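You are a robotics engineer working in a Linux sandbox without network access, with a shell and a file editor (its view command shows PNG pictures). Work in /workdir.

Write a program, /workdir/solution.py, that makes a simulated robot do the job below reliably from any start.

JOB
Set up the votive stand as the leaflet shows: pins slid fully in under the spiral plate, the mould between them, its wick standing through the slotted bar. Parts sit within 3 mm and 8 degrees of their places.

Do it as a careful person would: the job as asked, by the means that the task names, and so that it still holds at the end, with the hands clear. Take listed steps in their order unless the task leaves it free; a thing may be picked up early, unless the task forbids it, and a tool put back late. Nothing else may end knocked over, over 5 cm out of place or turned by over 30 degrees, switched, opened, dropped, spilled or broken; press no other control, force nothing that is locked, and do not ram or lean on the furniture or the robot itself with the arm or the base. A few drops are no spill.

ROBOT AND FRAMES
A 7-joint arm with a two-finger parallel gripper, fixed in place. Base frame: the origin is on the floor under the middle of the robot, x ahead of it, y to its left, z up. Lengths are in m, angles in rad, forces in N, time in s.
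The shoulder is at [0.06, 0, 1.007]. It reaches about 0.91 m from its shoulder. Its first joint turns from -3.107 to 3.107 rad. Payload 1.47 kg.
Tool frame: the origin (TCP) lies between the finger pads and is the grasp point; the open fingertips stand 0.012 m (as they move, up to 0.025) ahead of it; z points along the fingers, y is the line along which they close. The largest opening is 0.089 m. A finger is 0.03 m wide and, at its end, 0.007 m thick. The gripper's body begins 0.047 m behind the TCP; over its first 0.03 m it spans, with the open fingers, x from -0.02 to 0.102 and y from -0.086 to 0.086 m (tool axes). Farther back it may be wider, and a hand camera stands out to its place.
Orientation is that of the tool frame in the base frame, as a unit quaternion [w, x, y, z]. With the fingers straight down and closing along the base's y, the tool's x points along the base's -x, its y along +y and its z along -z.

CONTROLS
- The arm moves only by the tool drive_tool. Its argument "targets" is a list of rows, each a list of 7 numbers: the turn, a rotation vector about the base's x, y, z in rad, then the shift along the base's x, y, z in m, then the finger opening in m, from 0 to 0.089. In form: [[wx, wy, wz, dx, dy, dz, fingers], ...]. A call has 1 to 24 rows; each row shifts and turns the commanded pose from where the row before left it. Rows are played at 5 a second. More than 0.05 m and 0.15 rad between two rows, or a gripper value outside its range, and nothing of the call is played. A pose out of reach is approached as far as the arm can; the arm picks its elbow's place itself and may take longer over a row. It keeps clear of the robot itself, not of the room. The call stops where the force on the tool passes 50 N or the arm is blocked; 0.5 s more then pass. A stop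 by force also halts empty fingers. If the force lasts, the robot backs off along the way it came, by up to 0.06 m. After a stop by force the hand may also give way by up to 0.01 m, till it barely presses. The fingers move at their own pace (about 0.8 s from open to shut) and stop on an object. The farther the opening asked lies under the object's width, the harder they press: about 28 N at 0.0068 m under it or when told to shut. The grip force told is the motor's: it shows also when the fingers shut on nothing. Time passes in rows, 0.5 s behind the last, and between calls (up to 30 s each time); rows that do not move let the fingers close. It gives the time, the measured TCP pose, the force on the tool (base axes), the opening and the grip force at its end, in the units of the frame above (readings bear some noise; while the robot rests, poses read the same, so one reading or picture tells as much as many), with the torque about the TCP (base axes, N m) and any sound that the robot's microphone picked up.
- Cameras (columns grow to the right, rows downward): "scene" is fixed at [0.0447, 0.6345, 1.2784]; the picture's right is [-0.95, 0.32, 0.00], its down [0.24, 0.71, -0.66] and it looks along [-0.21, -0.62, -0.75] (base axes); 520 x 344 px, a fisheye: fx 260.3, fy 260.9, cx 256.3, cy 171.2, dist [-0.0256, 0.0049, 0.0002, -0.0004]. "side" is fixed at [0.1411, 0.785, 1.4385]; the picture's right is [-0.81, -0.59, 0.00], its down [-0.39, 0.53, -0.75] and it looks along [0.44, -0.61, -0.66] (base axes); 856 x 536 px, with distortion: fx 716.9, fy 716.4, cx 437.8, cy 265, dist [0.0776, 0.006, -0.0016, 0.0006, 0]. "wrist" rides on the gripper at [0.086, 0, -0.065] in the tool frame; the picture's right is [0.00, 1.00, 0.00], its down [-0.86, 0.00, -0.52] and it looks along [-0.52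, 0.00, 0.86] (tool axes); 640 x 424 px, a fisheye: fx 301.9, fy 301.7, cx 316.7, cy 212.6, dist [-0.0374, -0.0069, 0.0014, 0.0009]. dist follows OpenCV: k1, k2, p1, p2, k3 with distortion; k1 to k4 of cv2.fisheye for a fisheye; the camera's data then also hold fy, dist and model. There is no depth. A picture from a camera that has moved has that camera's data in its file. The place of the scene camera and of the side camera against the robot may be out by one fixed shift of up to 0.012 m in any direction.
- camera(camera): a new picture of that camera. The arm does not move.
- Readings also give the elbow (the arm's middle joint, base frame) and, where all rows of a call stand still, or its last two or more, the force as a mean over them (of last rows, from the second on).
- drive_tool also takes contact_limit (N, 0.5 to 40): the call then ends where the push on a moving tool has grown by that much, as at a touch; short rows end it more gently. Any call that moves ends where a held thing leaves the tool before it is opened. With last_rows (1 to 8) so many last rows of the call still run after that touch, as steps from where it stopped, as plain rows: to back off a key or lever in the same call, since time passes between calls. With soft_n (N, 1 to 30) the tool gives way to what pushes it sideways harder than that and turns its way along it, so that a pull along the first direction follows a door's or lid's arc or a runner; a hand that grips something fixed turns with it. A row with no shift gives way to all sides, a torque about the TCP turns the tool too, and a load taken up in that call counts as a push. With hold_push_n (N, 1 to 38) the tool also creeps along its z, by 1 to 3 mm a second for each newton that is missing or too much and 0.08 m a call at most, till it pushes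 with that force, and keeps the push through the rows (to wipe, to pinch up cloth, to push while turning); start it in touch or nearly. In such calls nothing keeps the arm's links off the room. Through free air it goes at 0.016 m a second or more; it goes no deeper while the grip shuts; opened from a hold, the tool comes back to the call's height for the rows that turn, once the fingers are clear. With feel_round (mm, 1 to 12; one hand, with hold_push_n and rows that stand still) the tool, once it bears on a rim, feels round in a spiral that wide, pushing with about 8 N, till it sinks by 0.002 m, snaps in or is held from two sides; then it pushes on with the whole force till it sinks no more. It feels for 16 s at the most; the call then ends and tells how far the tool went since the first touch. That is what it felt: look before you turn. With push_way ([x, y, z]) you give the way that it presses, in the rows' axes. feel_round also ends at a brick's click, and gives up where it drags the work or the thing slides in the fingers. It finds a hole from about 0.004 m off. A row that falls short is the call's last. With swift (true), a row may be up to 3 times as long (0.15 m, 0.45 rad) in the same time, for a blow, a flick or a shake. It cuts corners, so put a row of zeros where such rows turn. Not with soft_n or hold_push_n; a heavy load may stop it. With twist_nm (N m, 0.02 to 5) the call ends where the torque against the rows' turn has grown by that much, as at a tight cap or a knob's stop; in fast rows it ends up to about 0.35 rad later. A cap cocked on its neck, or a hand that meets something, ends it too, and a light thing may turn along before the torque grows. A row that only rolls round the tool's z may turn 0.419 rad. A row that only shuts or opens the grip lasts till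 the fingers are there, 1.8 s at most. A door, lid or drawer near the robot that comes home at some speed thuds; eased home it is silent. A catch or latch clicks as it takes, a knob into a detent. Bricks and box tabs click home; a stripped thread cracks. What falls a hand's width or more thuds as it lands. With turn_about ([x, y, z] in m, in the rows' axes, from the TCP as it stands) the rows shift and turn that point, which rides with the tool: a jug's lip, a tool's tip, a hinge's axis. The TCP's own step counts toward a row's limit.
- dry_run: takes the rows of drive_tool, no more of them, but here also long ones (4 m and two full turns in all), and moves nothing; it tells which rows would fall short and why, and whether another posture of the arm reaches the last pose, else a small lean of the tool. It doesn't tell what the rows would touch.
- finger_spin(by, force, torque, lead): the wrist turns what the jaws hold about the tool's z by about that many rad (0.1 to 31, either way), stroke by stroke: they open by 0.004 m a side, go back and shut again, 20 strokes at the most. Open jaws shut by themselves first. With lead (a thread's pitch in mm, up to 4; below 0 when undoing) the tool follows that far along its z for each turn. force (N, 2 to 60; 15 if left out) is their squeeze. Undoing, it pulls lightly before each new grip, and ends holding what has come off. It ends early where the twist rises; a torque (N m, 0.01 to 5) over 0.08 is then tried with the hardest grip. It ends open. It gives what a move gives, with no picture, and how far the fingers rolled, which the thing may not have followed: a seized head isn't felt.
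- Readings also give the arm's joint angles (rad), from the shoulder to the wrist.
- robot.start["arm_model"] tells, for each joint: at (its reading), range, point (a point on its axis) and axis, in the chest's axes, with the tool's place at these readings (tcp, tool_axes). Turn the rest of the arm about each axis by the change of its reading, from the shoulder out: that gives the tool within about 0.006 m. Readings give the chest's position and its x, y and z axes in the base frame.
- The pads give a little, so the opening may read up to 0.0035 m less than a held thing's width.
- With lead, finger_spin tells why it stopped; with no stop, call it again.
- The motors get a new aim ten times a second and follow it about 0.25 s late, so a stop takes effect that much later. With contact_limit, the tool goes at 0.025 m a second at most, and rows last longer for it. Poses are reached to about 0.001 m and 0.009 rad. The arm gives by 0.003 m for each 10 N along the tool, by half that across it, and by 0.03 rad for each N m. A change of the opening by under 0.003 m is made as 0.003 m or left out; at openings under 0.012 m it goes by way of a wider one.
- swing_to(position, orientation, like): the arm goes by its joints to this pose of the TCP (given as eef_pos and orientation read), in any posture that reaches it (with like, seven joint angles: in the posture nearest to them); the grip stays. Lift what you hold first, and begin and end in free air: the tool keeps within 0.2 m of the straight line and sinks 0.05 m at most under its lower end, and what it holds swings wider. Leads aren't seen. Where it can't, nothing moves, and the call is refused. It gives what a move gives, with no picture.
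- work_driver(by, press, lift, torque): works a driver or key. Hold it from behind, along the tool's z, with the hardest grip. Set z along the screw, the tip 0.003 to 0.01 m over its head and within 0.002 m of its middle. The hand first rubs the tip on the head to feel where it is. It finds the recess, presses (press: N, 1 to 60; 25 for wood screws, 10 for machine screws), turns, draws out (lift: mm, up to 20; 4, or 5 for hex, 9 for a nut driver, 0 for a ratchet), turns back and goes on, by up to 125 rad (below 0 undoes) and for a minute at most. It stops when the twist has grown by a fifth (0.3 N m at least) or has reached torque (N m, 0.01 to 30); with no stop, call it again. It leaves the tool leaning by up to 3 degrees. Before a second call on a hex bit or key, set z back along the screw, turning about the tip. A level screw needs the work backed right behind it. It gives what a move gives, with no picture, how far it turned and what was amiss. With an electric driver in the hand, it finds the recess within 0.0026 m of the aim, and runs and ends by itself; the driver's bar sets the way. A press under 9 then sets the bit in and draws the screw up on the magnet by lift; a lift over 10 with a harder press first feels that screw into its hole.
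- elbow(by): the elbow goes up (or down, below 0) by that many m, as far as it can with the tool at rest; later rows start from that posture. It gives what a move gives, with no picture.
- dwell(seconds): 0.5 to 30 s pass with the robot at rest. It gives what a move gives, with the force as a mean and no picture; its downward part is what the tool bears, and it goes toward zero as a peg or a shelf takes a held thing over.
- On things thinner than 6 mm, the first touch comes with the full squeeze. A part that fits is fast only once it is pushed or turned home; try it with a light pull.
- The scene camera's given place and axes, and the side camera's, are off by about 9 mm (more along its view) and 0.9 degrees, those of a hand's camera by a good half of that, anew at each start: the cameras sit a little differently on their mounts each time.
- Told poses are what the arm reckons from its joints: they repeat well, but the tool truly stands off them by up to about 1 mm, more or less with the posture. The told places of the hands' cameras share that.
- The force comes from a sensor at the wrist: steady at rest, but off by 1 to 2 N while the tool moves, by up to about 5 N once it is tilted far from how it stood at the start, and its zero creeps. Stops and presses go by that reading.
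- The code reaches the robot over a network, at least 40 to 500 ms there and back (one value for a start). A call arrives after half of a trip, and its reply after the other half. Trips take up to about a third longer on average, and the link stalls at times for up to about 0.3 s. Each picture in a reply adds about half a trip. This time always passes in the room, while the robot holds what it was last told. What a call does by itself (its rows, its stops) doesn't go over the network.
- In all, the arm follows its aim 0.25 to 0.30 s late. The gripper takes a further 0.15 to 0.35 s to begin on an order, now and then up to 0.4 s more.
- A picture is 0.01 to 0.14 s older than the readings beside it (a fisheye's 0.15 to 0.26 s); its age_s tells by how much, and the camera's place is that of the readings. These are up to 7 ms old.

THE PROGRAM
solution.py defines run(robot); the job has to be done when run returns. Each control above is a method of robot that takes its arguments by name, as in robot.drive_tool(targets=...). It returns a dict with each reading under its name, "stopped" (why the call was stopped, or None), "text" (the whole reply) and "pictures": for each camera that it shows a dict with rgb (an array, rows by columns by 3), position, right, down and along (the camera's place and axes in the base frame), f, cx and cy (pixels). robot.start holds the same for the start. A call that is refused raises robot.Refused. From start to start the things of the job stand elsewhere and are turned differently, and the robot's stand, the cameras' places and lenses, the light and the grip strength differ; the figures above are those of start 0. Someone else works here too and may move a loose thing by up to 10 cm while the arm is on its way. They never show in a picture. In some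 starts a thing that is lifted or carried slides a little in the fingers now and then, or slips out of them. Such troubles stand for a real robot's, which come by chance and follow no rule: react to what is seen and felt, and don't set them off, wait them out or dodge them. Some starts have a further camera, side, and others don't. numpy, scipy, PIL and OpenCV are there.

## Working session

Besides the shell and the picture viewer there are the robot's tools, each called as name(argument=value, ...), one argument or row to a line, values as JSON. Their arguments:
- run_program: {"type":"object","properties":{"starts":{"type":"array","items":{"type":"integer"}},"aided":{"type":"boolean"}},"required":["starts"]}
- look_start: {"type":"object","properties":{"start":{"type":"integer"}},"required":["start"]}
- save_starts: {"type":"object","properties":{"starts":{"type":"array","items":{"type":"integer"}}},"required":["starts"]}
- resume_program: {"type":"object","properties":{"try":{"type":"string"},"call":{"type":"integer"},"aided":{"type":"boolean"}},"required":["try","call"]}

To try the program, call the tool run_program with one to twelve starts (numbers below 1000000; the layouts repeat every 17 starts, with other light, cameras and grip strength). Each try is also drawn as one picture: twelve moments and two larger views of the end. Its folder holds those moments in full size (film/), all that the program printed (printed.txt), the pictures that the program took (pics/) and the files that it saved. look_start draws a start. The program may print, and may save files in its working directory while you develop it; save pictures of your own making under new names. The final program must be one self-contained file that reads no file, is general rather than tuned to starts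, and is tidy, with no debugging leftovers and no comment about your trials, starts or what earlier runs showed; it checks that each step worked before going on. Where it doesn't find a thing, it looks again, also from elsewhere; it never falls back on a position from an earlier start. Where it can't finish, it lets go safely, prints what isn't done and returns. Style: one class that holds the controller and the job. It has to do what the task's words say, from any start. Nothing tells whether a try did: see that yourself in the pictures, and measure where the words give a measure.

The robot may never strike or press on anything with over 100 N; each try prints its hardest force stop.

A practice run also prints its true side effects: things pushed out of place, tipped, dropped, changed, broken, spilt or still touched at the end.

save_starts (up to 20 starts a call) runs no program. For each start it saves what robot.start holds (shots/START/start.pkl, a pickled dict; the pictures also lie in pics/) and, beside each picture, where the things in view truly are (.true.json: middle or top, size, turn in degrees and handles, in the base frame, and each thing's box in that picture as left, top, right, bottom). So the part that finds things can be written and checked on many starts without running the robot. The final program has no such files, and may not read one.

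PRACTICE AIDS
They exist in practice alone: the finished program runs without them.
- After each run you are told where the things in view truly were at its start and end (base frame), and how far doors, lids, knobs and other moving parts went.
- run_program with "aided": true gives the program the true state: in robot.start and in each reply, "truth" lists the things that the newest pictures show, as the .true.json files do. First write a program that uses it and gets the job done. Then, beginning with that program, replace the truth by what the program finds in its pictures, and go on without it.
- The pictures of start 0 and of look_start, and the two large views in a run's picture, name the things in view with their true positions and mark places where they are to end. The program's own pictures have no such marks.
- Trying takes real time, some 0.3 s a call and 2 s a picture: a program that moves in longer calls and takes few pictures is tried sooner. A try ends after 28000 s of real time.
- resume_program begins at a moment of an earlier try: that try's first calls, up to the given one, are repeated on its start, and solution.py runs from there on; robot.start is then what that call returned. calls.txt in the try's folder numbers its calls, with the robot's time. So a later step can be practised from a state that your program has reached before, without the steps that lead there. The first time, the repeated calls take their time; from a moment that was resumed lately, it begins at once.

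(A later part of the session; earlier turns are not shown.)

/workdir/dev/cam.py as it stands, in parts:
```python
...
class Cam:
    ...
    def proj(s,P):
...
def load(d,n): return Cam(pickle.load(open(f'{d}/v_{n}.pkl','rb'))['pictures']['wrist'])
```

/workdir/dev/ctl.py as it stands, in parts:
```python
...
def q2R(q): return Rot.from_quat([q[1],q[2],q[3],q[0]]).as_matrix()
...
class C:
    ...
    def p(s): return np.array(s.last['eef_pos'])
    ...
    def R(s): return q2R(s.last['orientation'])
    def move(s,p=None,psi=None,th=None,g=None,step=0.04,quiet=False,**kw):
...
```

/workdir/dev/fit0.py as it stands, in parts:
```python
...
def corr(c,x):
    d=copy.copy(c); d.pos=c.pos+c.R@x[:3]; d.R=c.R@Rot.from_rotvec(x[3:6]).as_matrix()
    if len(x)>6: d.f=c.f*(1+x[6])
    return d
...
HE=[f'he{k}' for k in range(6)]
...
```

```bash
cd /workdir; cat $(ls -d runs/*/ | tail -1)printed.txt | head -56
```

```text
move [0.52 0.1  0.9 ] 90 0 err [ 0.3 -0.6 -0.7] [-0.16  0.   -0.08] None 3.4 [0.1, -0.3, 0.2] 0.02
move [0.52 0.1  0.78] 10 0 err [-0.4  1.   0. ] [ 0.02 -0.23 -0.02] None 6.2 [0.6, -0.2, 0.9] 0.02
cmd [0. 0. 0.] [0. 0. 0.] got [0.  0.3 0.2] [-0.    0.    0.11] [0.8, -0.6, 1.0] None 7.0
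cmd [0. 0. 0.] [0. 0. 0.] got [0.  0.3 0.2] [-0.    0.    0.11] [0.7, -0.7, 1.1] None 7.8
axis 3
cmd [0.2 0.  0. ] [0. 0. 0.] got [0.  0.3 0.2] [-0.    0.    0.11] [0.7, -0.5, 1.1] None 8.6
cmd [0.4 0.  0. ] [0. 0. 0.] got [1.  0.4 0.2] [-0.    0.    0.11] [0.4, -0.5, 0.4] None 9.4
cmd [0.6 0.  0. ] [0. 0. 0.] got [0.9 0.4 0.2] [-0.    0.    0.11] [0.7, -0.4, 0.8] None 10.3
cmd [0.8 0.  0. ] [0. 0. 0.] got [0.9 0.4 0.2] [-0.    0.    0.11] [0.5, -0.3, 0.6] None 11.1
cmd [0.6 0.  0. ] [0. 0. 0.] got [0.9 0.4 0.2] [-0.    0.    0.11] [0.6, -0.4, 0.4] None 11.9
cmd [0.4 0.  0. ] [0. 0. 0.] got [0.9 0.4 0.2] [-0.    0.    0.11] [0.6, -0.5, 0.5] None 12.7
cmd [0.2 0.  0. ] [0. 0. 0.] got [0.9 0.4 0.2] [-0.    0.    0.11] [0.6, -0.3, 0.6] None 13.5
cmd [0. 0. 0.] [0. 0. 0.] got [0.9 0.4 0.2] [-0.    0.    0.11] [0.6, -0.3, 0.5] None 14.3
axis 4
cmd [0.  0.2 0. ] [0. 0. 0.] got [0.9 0.4 0.2] [-0.    0.    0.11] [0.6, -0.2, 0.4] None 15.1
cmd [0.  0.4 0. ] [0. 0. 0.] got [0.9 0.4 0.2] [-0.    0.    0.11] [0.5, -0.6, 0.7] None 15.9
cmd [0.  0.6 0. ] [0. 0. 0.] got [0.9 0.4 0.2] [-0.    0.    0.11] [0.5, -0.5, 0.5] None 16.7
cmd [0.  0.8 0. ] [0. 0. 0.] got [0.  1.3 0.2] [-0.    0.    0.11] [0.2, -0.6, 1.0] None 17.5
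cmd [0.  0.6 0. ] [0. 0. 0.] got [0.1 1.2 0.3] [-0.    0.    0.11] [0.3, -0.7, 0.9] None 18.3
cmd [0.  0.4 0. ] [0. 0. 0.] got [-0.1  0.   0.2] [-0.    0.    0.11] [-0.2, -0.1, 0.5] None 19.1
cmd [0.  0.2 0. ] [0. 0. 0.] got [0.  0.1 0.2] [-0.    0.    0.11] [-0.2, -0.3, 0.6] None 19.9
cmd [0. 0. 0.] [0. 0. 0.] got [0.  0.1 0.2] [-0.    0.    0.11] [-0.2, -0.4, 0.6] None 20.7
axis 5
cmd [0.  0.  0.2] [0. 0. 0.] got [0.  0.1 0.2] [-0.    0.    0.11] [-0.2, -0.3, 0.5] None 21.5
cmd [0.  0.  0.4] [0. 0. 0.] got [0.  0.3 1.3] [-0.    0.    0.11] [0.0, -0.2, 0.4] None 22.3
cmd [0.  0.  0.6] [0. 0. 0.] got [0.  0.3 1.2] [-0.    0.    0.11] [0.1, -0.2, 0.4] None 23.1
cmd [0.  0.  0.8] [0. 0. 0.] got [0.  0.3 1.2] [-0.    0.    0.11] [0.2, -0.3, 0.2] None 23.9
cmd [0.  0.  0.6] [0. 0. 0.] got [0.  0.3 1.2] [-0.    0.    0.11] [0.0, -0.1, 0.4] None 24.7
cmd [0.  0.  0.4] [0. 0. 0.] got [0.  0.3 1.2] [-0.    0.    0.11] [0.1, -0.3, 0.4] None 25.6
cmd [0.  0.  0.2] [0. 0. 0.] got [0.  0.3 1.2] [-0.    0.    0.11] [0.0, -0.1, 0.3] None 26.4
cmd [0. 0. 0.] [0. 0. 0.] got [0.1 0.3 0.2] [-0.    0.    0.11] [0.5, -0.4, 0.5] None 27.2
axis 0
cmd [0. 0. 0.] [0.11 0.   0.  ] got [0.1 0.3 0.2] [-0.    0.    0.11] [0.2, -0.3, 0.6] None 28.0
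cmd [0. 0. 0.] [0.23 0.   0.  ] got [0.1 0.3 0.2] [-0.    0.    0.11] [0.4, -0.4, 0.5] None 28.8
cmd [0. 0. 0.] [0.34 0.   0.  ] got [-0.1  0.4  0.1] [ 0.58 -0.06  0.12] [0.1, -0.1, 0.8] None 29.6
cmd [0. 0. 0.] [0.46 0.   0.  ] got [0.1 0.1 0.3] [ 0.58 -0.06  0.12] [-0.1, -0.3, 0.7] None 30.4
cmd [0. 0. 0.] [0.34 0.   0.  ] got [0.1 0.2 0.2] [ 0.58 -0.06  0.12] [0.0, -0.3, 0.3] None 31.2
cmd [0. 0. 0.] [0.23 0.   0.  ] got [0.1 0.2 0.2] [ 0.58 -0.06  0.12] [0.1, -0.2, 0.6] None 32.0
cmd [0. 0. 0.] [0.11 0.   0.  ] got [0.2 0.1 0.3] [-0.    0.    0.11] [0.2, -0.4, 0.5] None 32.8
cmd [0. 0. 0.] [0. 0. 0.] got [0.1 0.2 0.2] [-0.    0.    0.11] [0.0, -0.6, 0.5] None 33.6
axis 2
cmd [0. 0. 0.] [0.   0.   0.11] got [0.1 0.3 0.2] [-0.    0.    0.11] [-0.1, -0.6, 0.3] None 34.4
cmd [0. 0. 0.] [0.   0.   0.23] got [0.1 0.2 0.2] [-0.    0.    0.11] [0.1, -0.5, 0.1] None 35.2
cmd [0. 0. 0.] [0.   0.   0.34] got [0.1 0.2 0.2] [-0.    0.    0.11] [-0.2, -0.6, 0.4] None 36.0
cmd [0. 0. 0.] [0.   0.   0.46] got [0.1 0.2 0.2] [ 0.01 -0.11  0.57] [-0.1, -0.7, 0.6] None 36.8
cmd [0. 0. 0.] [0.   0.   0.34] got [0.1 0.2 0.3] [ 0.01 -0.11  0.57] [-0.1, -0.5, 0.7] None 37.6
cmd [0. 0. 0.] [0.   0.   0.23] got [0.1 0.2 0.2] [ 0.01 -0.11  0.57] [-0.1, -0.6, 0.8] None 38.4
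cmd [0. 0. 0.] [0.   0.   0.11] got [0.1 0.2 0.3] [ 0.01 -0.11  0.11] [0.2, -0.5, 0.5] None 39.2
cmd [0. 0. 0.] [0. 0. 0.] got [0.1 0.2 0.2] [ 0.01 -0.11  0.11] [-0.3, -0.5, 0.6] None 40.0
big
cmd [0. 0. 5.] [0. 0. 0.] got [-0.2  0.   5.9] [ 0.01 -0.11  0.11] [0.1, -0.2, 0.7] None 40.9
cmd [0. 0. 5.] [0. 0. 0.] got [-0.2  0.   5.8] [ 0.01 -0.11  0.11] [0.0, -0.1, 0.5] None 41.9
cmd [0. 0. 0.] [0. 0. 0.] got [0.2 0.3 0.5] [ 0.01 -0.11  0.11] [0.3, -0.5, 0.6] None 42.7
cmd [0. 0. 0.] [0. 0. 0.] got [0.1 0.3 0.6] [ 0.01 -0.11  0.11] [0.1, -0.4, 0.8] None 43.7
cmd [ 0.  0. 20.] [0. 0. 0.] got [ 0.1  0.1 20. ] [ 0.01 -0.11  0.11] [0.3, -0.6, 0.6] None 44.5
cmd [ 0.  0. 20.] [0. 0. 0.] got [ 0.5  0.  20.9] [ 0.01 -0.11  0.11] [-0.3, -0.1, 0.5] None 45.5
```

```bash
cd /workdir; cat dev/ctl.py > solution.py; cat >> solution.py <<'EOF'
def run(robot):
    c=C(robot)
    c.move([0.52,0.10,0.90],90,0,0.02); c.move([0.55,0.10,0.80],10,0)
    p0=c.p; R0=c.R; cmd=np.zeros(6); out=[]
    def go(rows,**kw):
        nonlocal cmd
        c.last=robot.drive_tool(targets=[[*map(float,r),c.g] for r in rows],**kw); cmd=cmd+np.sum(rows,0)
        out.append(np.r_[cmd[3:],c.p-p0])
    def show(t):
        a=np.array(out)*1e3; print(t)
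        for k in range(3): print('  c'+'xyz'[k],' '.join(f'{v:5.1f}' for v in a[:,k])) if np.ptp(a[:,k])>0 else 0; print('  g'+'xyz'[k],' '.join(f'{v:5.1f}' for v in a[:,3+k]))
        out.clear()
    def v(x,y,z): return np.array([0,0,0,x,y,z])*1e-3
    for i in range(10): go([v(0,.35,0)])
    for i in range(10): go([v(0,-.35,0)])
    show('y steps')
    for i in range(10): go([v(0,.2,1)]); 
    for i in range(10): go([v(0,-.2,-1)]); 
    show('y fine with z')
    for i in range(16): go([v(0,.15,3),v(0,0,0),v(0,0,-3)]); 
    show('y fine with z bump')
    for i in range(12): go([v(0,.15,-1)],contact_limit=5); 
    show('contact')
    for i in range(12): go([v(0,.15,1)],soft_n=10); 
    show('soft')
    q=c.last['orientation']; b=c.p
    for i in range(8):
        try:
            t=b+[0,0.00015*i,0.0]
            c.last=robot.swing_to(position=t.tolist(),orientation=q,like=c.last['joint angles']); out.append(np.r_[t-p0,c.p-p0])
        except robot.Refused as e: print(e)
    print(c.last['text'])
    show('swing')
    for i in range(6):
        t=b+[0,0.00015*i,0.0]
        go([v(0,0,10)]); out.pop()
        c.last=robot.swing_to(position=t.tolist(),orientation=q,like=c.last['joint angles']); out.append(np.r_[t-p0,c.p-p0])
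        go([v(0,0,-1)]*3)
    show('swing then down')
EOF
```

```text
(no output)
```

run_program(
  starts=[14],
  aided=true,
)

```text
start 14: the program ran to its end; ended at 101 s after 108 calls; force stops 0; side effects: none; picture: runs/005_start14/film.png
truly, at the start (base frame, m): sliding pin middle [0.465, 0.269, 0.736], turned -68.0 degrees; sliding pin middle [0.406, 0.209, 0.736], turned -178.0 degrees; sliding pin middle [0.437, 0.225, 0.736], turned -176.0 degrees; sliding pin middle [0.461, 0.308, 0.736], turned -60.0 degrees; spiral plate middle [0.436, -0.034, 0.733], turned 108.0 degrees; votive mould middle [0.659, 0.286, 0.745], turned 82.0 degrees; short wooden wick middle [0.672, 0.025, 0.763], turned -90.0 degrees; slotted bar middle [0.672, -0.085, 0.735], turned -90.0 degrees; weight pin middle [0.532, 0.58, 0.754], turned 90.0 degrees
truly, at the end (base frame, m): sliding pin middle [0.465, 0.269, 0.736], turned -68.0 degrees; sliding pin middle [0.406, 0.209, 0.736], turned -178.0 degrees; sliding pin middle [0.437, 0.225, 0.736], turned -176.0 degrees; sliding pin middle [0.461, 0.308, 0.736], turned -60.0 degrees; spiral plate middle [0.436, -0.034, 0.733], turned 108.0 degrees; votive mould middle [0.659, 0.286, 0.745], turned 82.0 degrees; short wooden wick middle [0.672, 0.025, 0.763], turned -90.0 degrees; slotted bar middle [0.672, -0.085, 0.735], turned -90.0 degrees; votive stand leaflet middle [0.821, 0.229, 0.848], turned -87.0 degrees
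.0   6.0   7.0   8.0   9.0  10.0   9.0   8.0   7.0   6.0   5.0   4.0   3.0   2.0   1.0   0.0
  gz   1.1   1.5   2.1   4.0   4.8   5.8   5.9   7.3   8.2   9.3   8.2   7.0   7.1   5.1   4.4   4.3   3.4   1.3   0.4  -0.8
y fine with z bump
  gx  -0.2  -0.2   0.1   0.0   0.3   0.3   0.3   0.2   0.3   0.3   0.2   0.4   0.3   0.2   0.2   0.2
  cy   0.1   0.3   0.4   0.6   0.7   0.9   1.0   1.2   1.3   1.5   1.6   1.8   1.9   2.1   2.2   2.4
  gy  -0.1  -0.2  -0.1   0.6   0.6   0.5   0.5   0.5   0.5   0.4   0.5   0.7   0.7   1.5   1.5   1.5
  gz  -0.4  -0.4  -0.1  -0.4  -0.4  -0.5  -0.7  -0.4  -0.5  -0.4  -0.6   0.0  -0.2  -0.7  -0.6  -0.6
contact
  gx   0.0   0.1   0.1   0.0  -0.2  -0.3  -0.3   0.0  -0.1   0.0   0.0   0.1
  cy   2.5   2.7   2.8   3.0   3.1   3.3   3.4   3.6   3.7   3.9   4.0   4.2
  gy   1.7   1.4   1.5   1.5   1.5   1.5   2.6   2.3   2.3   2.5   2.4   2.3
  cz  -1.0  -2.0  -3.0  -4.0  -5.0  -6.0  -7.0  -8.0  -9.0 -10.0 -11.0 -12.0
  gz  -1.5  -2.6  -3.8  -4.8  -5.9  -5.9  -6.8  -8.8  -8.8 -10.7 -11.8 -12.7
soft
  gx   0.1   0.0   0.1   0.2   0.2   0.2   0.5   0.2   0.5   0.7   0.7  -0.2
  cy   4.3   4.5   4.6   4.8   4.9   5.1   5.2   5.4   5.5   5.7   5.8   6.0
  gy   2.3   2.4   2.5   3.8   3.6   3.5   3.5   3.6   3.6   3.6   3.6   3.6
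  cz -11.0 -10.0  -9.0  -8.0  -7.0  -6.0  -5.0  -4.0  -3.0  -2.0  -1.0   0.0
  gz -11.8 -10.7  -9.6  -8.5  -7.5  -6.3  -5.4  -4.4  -3.4  -2.0  -0.9   0.3
time: 83.8
eef_pos: [0.5493, 0.1047, 0.8009]
orientation: [0.002, 0.996, 0.088, 0.002]
ft_force: [0.0, -0.6, 0.6]
ft_torque: [0.09, 0.0, -0.01]
grip_width: 0.02
gripper_force: 0.0
joint angles: [0.515, 0.361, -0.311, 2.115, 0.166, 0.686, -0.082]
elbow: [0.1991, 0.0598, 1.263]
chest position: [0.0, -0.0001, 1.0069]
chest axes: [[1.0, 0.0, 0.0], [0.0, 1.0, 0.0], [0.0, 0.0, 1.0]]
swing
  gx  -0.2  -0.2  -0.2  -0.2  -0.2  -0.3  -0.2  -0.3
  cy   3.6   3.8   3.9   4.1   4.2   4.4   4.5   4.7
  gy   3.6   3.6   3.6   3.6   3.6   4.9   4.6   4.6
  gz   0.0   0.0   0.0   0.0   0.0   0.1   0.2   0.2
swing then down
  cx  -0.2   0.0  -0.2   0.0  -0.2   0.0  -0.2   0.0  -0.2   0.0  -0.2   0.0
  gx   0.1  -0.3   0.3   0.0   0.5   0.0   0.3   0.0   0.2  -0.3  -0.2  -0.3
  cy   3.6   6.0   3.8   6.0   3.9   6.0   4.1   6.0   4.2   6.0   4.4   6.0
  gy   3.3   3.5   3.4   3.2   4.1   3.6   3.7   3.9   3.7   3.8   5.0   4.9
  cz   0.3   7.0   0.3  14.0   0.3  21.0   0.3  28.0   0.3  35.0   0.3  42.0
  gz   0.7  -2.7   0.7  -2.9   0.6  -3.0   0.8  -2.8   0.8  -3.3   0.7  -2.8
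```

```bash
cd /workdir; head -16 runs/005_start14/printed.txt
```

```text
move [0.52 0.1  0.9 ] 90 0 err [ 0.5 -0.3 -1. ] [-0.16  0.32 -0.08] None 3.2 [0.5, -0.3, 0.4] 0.02
move [0.55 0.1  0.8 ] 10 0 err [-0.4  0.1  0.7] [-0.22 -0.13  0.21] None 6.0 [-0.1, -0.7, 0.5] 0.02
y steps
  gx   0.1   0.1   0.2   0.2   0.2   0.2   0.1   0.1   0.1   0.4   0.4   0.2   0.3   0.2   0.0   0.1   0.1   0.1   0.0   0.1
  cy   0.3   0.7   1.1   1.4   1.8   2.1   2.4   2.8   3.1   3.5   3.1   2.8   2.4   2.1   1.7   1.4   1.0   0.7   0.3  -0.0
  gy  -0.1   0.0   1.2   1.1   1.1   2.2   2.1   2.1   2.1   3.2   3.1   2.0   2.1   2.1   1.5   1.0   1.0   1.0  -0.2   0.0
  gz  -0.1  -0.1   0.0  -0.1  -0.1  -0.1  -0.2  -0.2  -0.2   0.1   0.0  -0.1   0.0  -0.1   0.0  -0.2  -0.2  -0.2  -0.1   0.0
y fine with z
  gx   0.2   0.0   0.2   0.4   0.1   0.1   0.3   0.0   0.1   0.0   0.2   0.1   0.1   0.0   0.3   0.2   0.2   0.1   0.3   0.1
  cy   0.2   0.4   0.6   0.8   1.0   1.2   1.4   1.6   1.8   2.0   1.8   1.6   1.4   1.2   1.0   0.8   0.6   0.4   0.2  -0.0
  gy   0.1   0.1  -0.1   0.9   0.8   0.8   0.9   2.2   2.1   1.9   1.9   0.9   1.0   1.3   0.9   0.8   0.8  -0.2   0.0   0.0
  cz   1.0   2.0   3.0   4.0   5.0   6.0   7.0   8.0   9.0  10.0   9.0   8.0   7.0   6.0   5.0   4.0   3.0   2.0   1.0   0.0
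  gz   1.1   1.5   2.1   4.0   4.8   5.8   5.9   7.3   8.2   9.3   8.2   7.0   7.1   5.1   4.4   4.3   3.4   1.3   0.4  -0.8
y fine with z bump
  gx  -0.2  -0.2   0.1   0.0   0.3   0.3   0.3   0.2   0.3   0.3   0.2   0.4   0.3   0.2   0.2   0.2
  cy   0.1   0.3   0.4   0.6   0.7   0.9   1.0   1.2   1.3   1.5   1.6   1.8   1.9   2.1   2.2   2.4
```

```bash
cd /workdir; cat > /tmp/t.py <<'EOF'
import sys; sys.path.insert(0,'/workdir/dev')
from fit0 import *
from ctl import q2R
import itertools
for i in range(17):
    s=pickle.load(open(f'/workdir/shots/{i}/start.pkl','rb')); p=s['pictures']['wrist']; c=Cam(p); R=q2R(s['orientation'])
    print(i,p['model'],p['rgb'].shape,p['f'],p['cx'],p['cy'],np.round(R.T@(c.pos-s['eef_pos'])*1e3,1),np.round(R.T@c.R[:,2],3),s['joint angles'][6],round(s['joint angles'][0],2))
def tipz(w): return 0.012-0.042+np.sqrt(0.055**2-(0.0355-(0.089-w)/2)**2)
def hand(w):
    t=tipz(w);h=w/2;B=[]
    for s in(1,-1):
        for x,y0,y1,z0,z1 in [(0.015,h,h+0.0075,t-0.018,t),(0.015,h,h+0.013,t-0.04,t-0.018),(0.02,h,h+0.024,t-0.075,t-0.036),(0.02,h,h+0.042,-0.1,t-0.05)]:
            B.append(([-x,s*y0,z0],[x,s*y1,z1]))
    B+=[([-0.04,-0.055,-0.25],[0.04,0.055,-0.062]),([0.04,-0.018,-0.11],[0.104,0.018,-0.047]),([-0.085,-0.035,-0.18],[-0.03,0.035,-0.09])]
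    return B
def dr(c,p,R,B,k,roi):
    im=cv2.resize((255*(c.rgb[...,::-1]/255.)**0.6).astype(np.uint8),None,fx=k,fy=k,interpolation=cv2.INTER_CUBIC)
    for j,(lo,hi) in enumerate(B):
        V=np.array(list(itertools.product(*zip(lo,hi))))
        for a,b in itertools.combinations(range(8),2):
            if bin(a^b).count('1')==1:
                u=(c.proj(np.linspace(V[a],V[b],12)@R.T+p)+.5)*k-.5
                cv2.polylines(im,[(u*16).astype(np.int32)],False,[(0,0,255),(0,255,0),(255,0,0),(0,255,255)][j%4],1,cv2.LINE_AA,4)
    x,y,w,h=[int(v*k) for v in roi]; return im[y:y+h,x:x+w]
he=pickle.load(open('/tmp/he14.pkl','rb')); out=[]
for n in ['g89','g8']:
    o=pickle.load(open(f'/workdir/runs/003_start14/v_{n}.pkl','rb')); c=corr(Cam(o['pictures']['wrist']),np.array([he[k] for k in HE])); r=o['read']
    out.append(dr(c,np.array(r['eef_pos']),q2R(r['orientation']),hand(r['grip_width'])[:9],3,(60,224,300,200)))
o2=[]
for i in [2,14]:
    s=pickle.load(open(f'/workdir/shots/{i}/start.pkl','rb')); c=Cam(s['pictures']['side'])
    o2.append(dr(c,np.array(s['eef_pos']),q2R(s['orientation']),hand(0.089),2.25,(300,0,400,280)))
cv2.imwrite('/tmp/a.png',np.vstack([np.hstack(out),np.hstack(o2)]))
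EOF
python3 /tmp/t.py
```

```text
0 fisheye (424, 640, 3) 301.9 316.7 212.6 [ 86.1   0.4 -64. ] [-0.516 -0.002  0.856] -1.855 1.27
1 fisheye (424, 640, 3) 301.9 316.7 212.6 [ 86.2   0.3 -63.9] [-0.517  0.001  0.856] -2.588 0.55
2 fisheye (424, 640, 3) 301.9 316.7 212.6 [ 86.6   0.3 -63.7] [-0.518 -0.001  0.855] -2.405 0.7
3 fisheye (424, 640, 3) 301.9 316.7 212.6 [ 86.6  -0.1 -63.9] [-0.517 -0.002  0.856] -1.869 1.26
4 fisheye (424, 640, 3) 301.9 316.7 212.6 [ 86.1  -0.2 -64.3] [-0.515  0.001  0.857] -2.276 0.87
5 fisheye (424, 640, 3) 301.9 316.7 212.6 [ 86.4   0.1 -64.1] [-0.516  0.001  0.857] -2.417 1.6
6 fisheye (424, 640, 3) 301.9 316.7 212.6 [ 86.1   0.1 -63.9] [-0.519 -0.001  0.855] 2.335 -1.69
7 fisheye (424, 640, 3) 301.9 316.7 212.6 [ 86.7   0.  -64.3] [-0.518  0.001  0.855] -2.29 0.85
8 fisheye (424, 640, 3) 301.9 316.7 212.6 [ 86.4   0.1 -64.1] [-0.518  0.     0.855] -1.789 1.33
9 fisheye (424, 640, 3) 301.9 316.7 212.6 [ 86.   -0.4 -63.7] [-0.517 -0.     0.856] -2.374 1.62
10 fisheye (424, 640, 3) 301.9 316.7 212.6 [ 86.5  -0.1 -64. ] [-0.518  0.001  0.856] -2.515 0.85
11 fisheye (424, 640, 3) 301.9 316.7 212.6 [ 86.5  -0.1 -64.2] [-0.516 -0.     0.856] -1.813 1.33
12 fisheye (424, 640, 3) 301.9 316.7 212.6 [ 86.4   0.3 -64. ] [-0.516  0.     0.856] 2.293 1.46
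13 fisheye (424, 640, 3) 301.9 316.7 212.6 [ 86.2  -0.  -63.8] [-0.517  0.002  0.856] -2.393 1.62
14 fisheye (424, 640, 3) 301.9 316.7 212.6 [ 86.3   0.5 -63.9] [-0.516 -0.002  0.856] -2.393 0.71
15 fisheye (424, 640, 3) 301.9 316.7 212.6 [ 86.3   0.4 -64.2] [-0.517 -0.001  0.856] -2.424 0.68
16 fisheye (424, 640, 3) 301.9 316.7 212.6 [ 86.6   0.2 -64.1] [-0.519 -0.001  0.855] 2.176 -1.84
```

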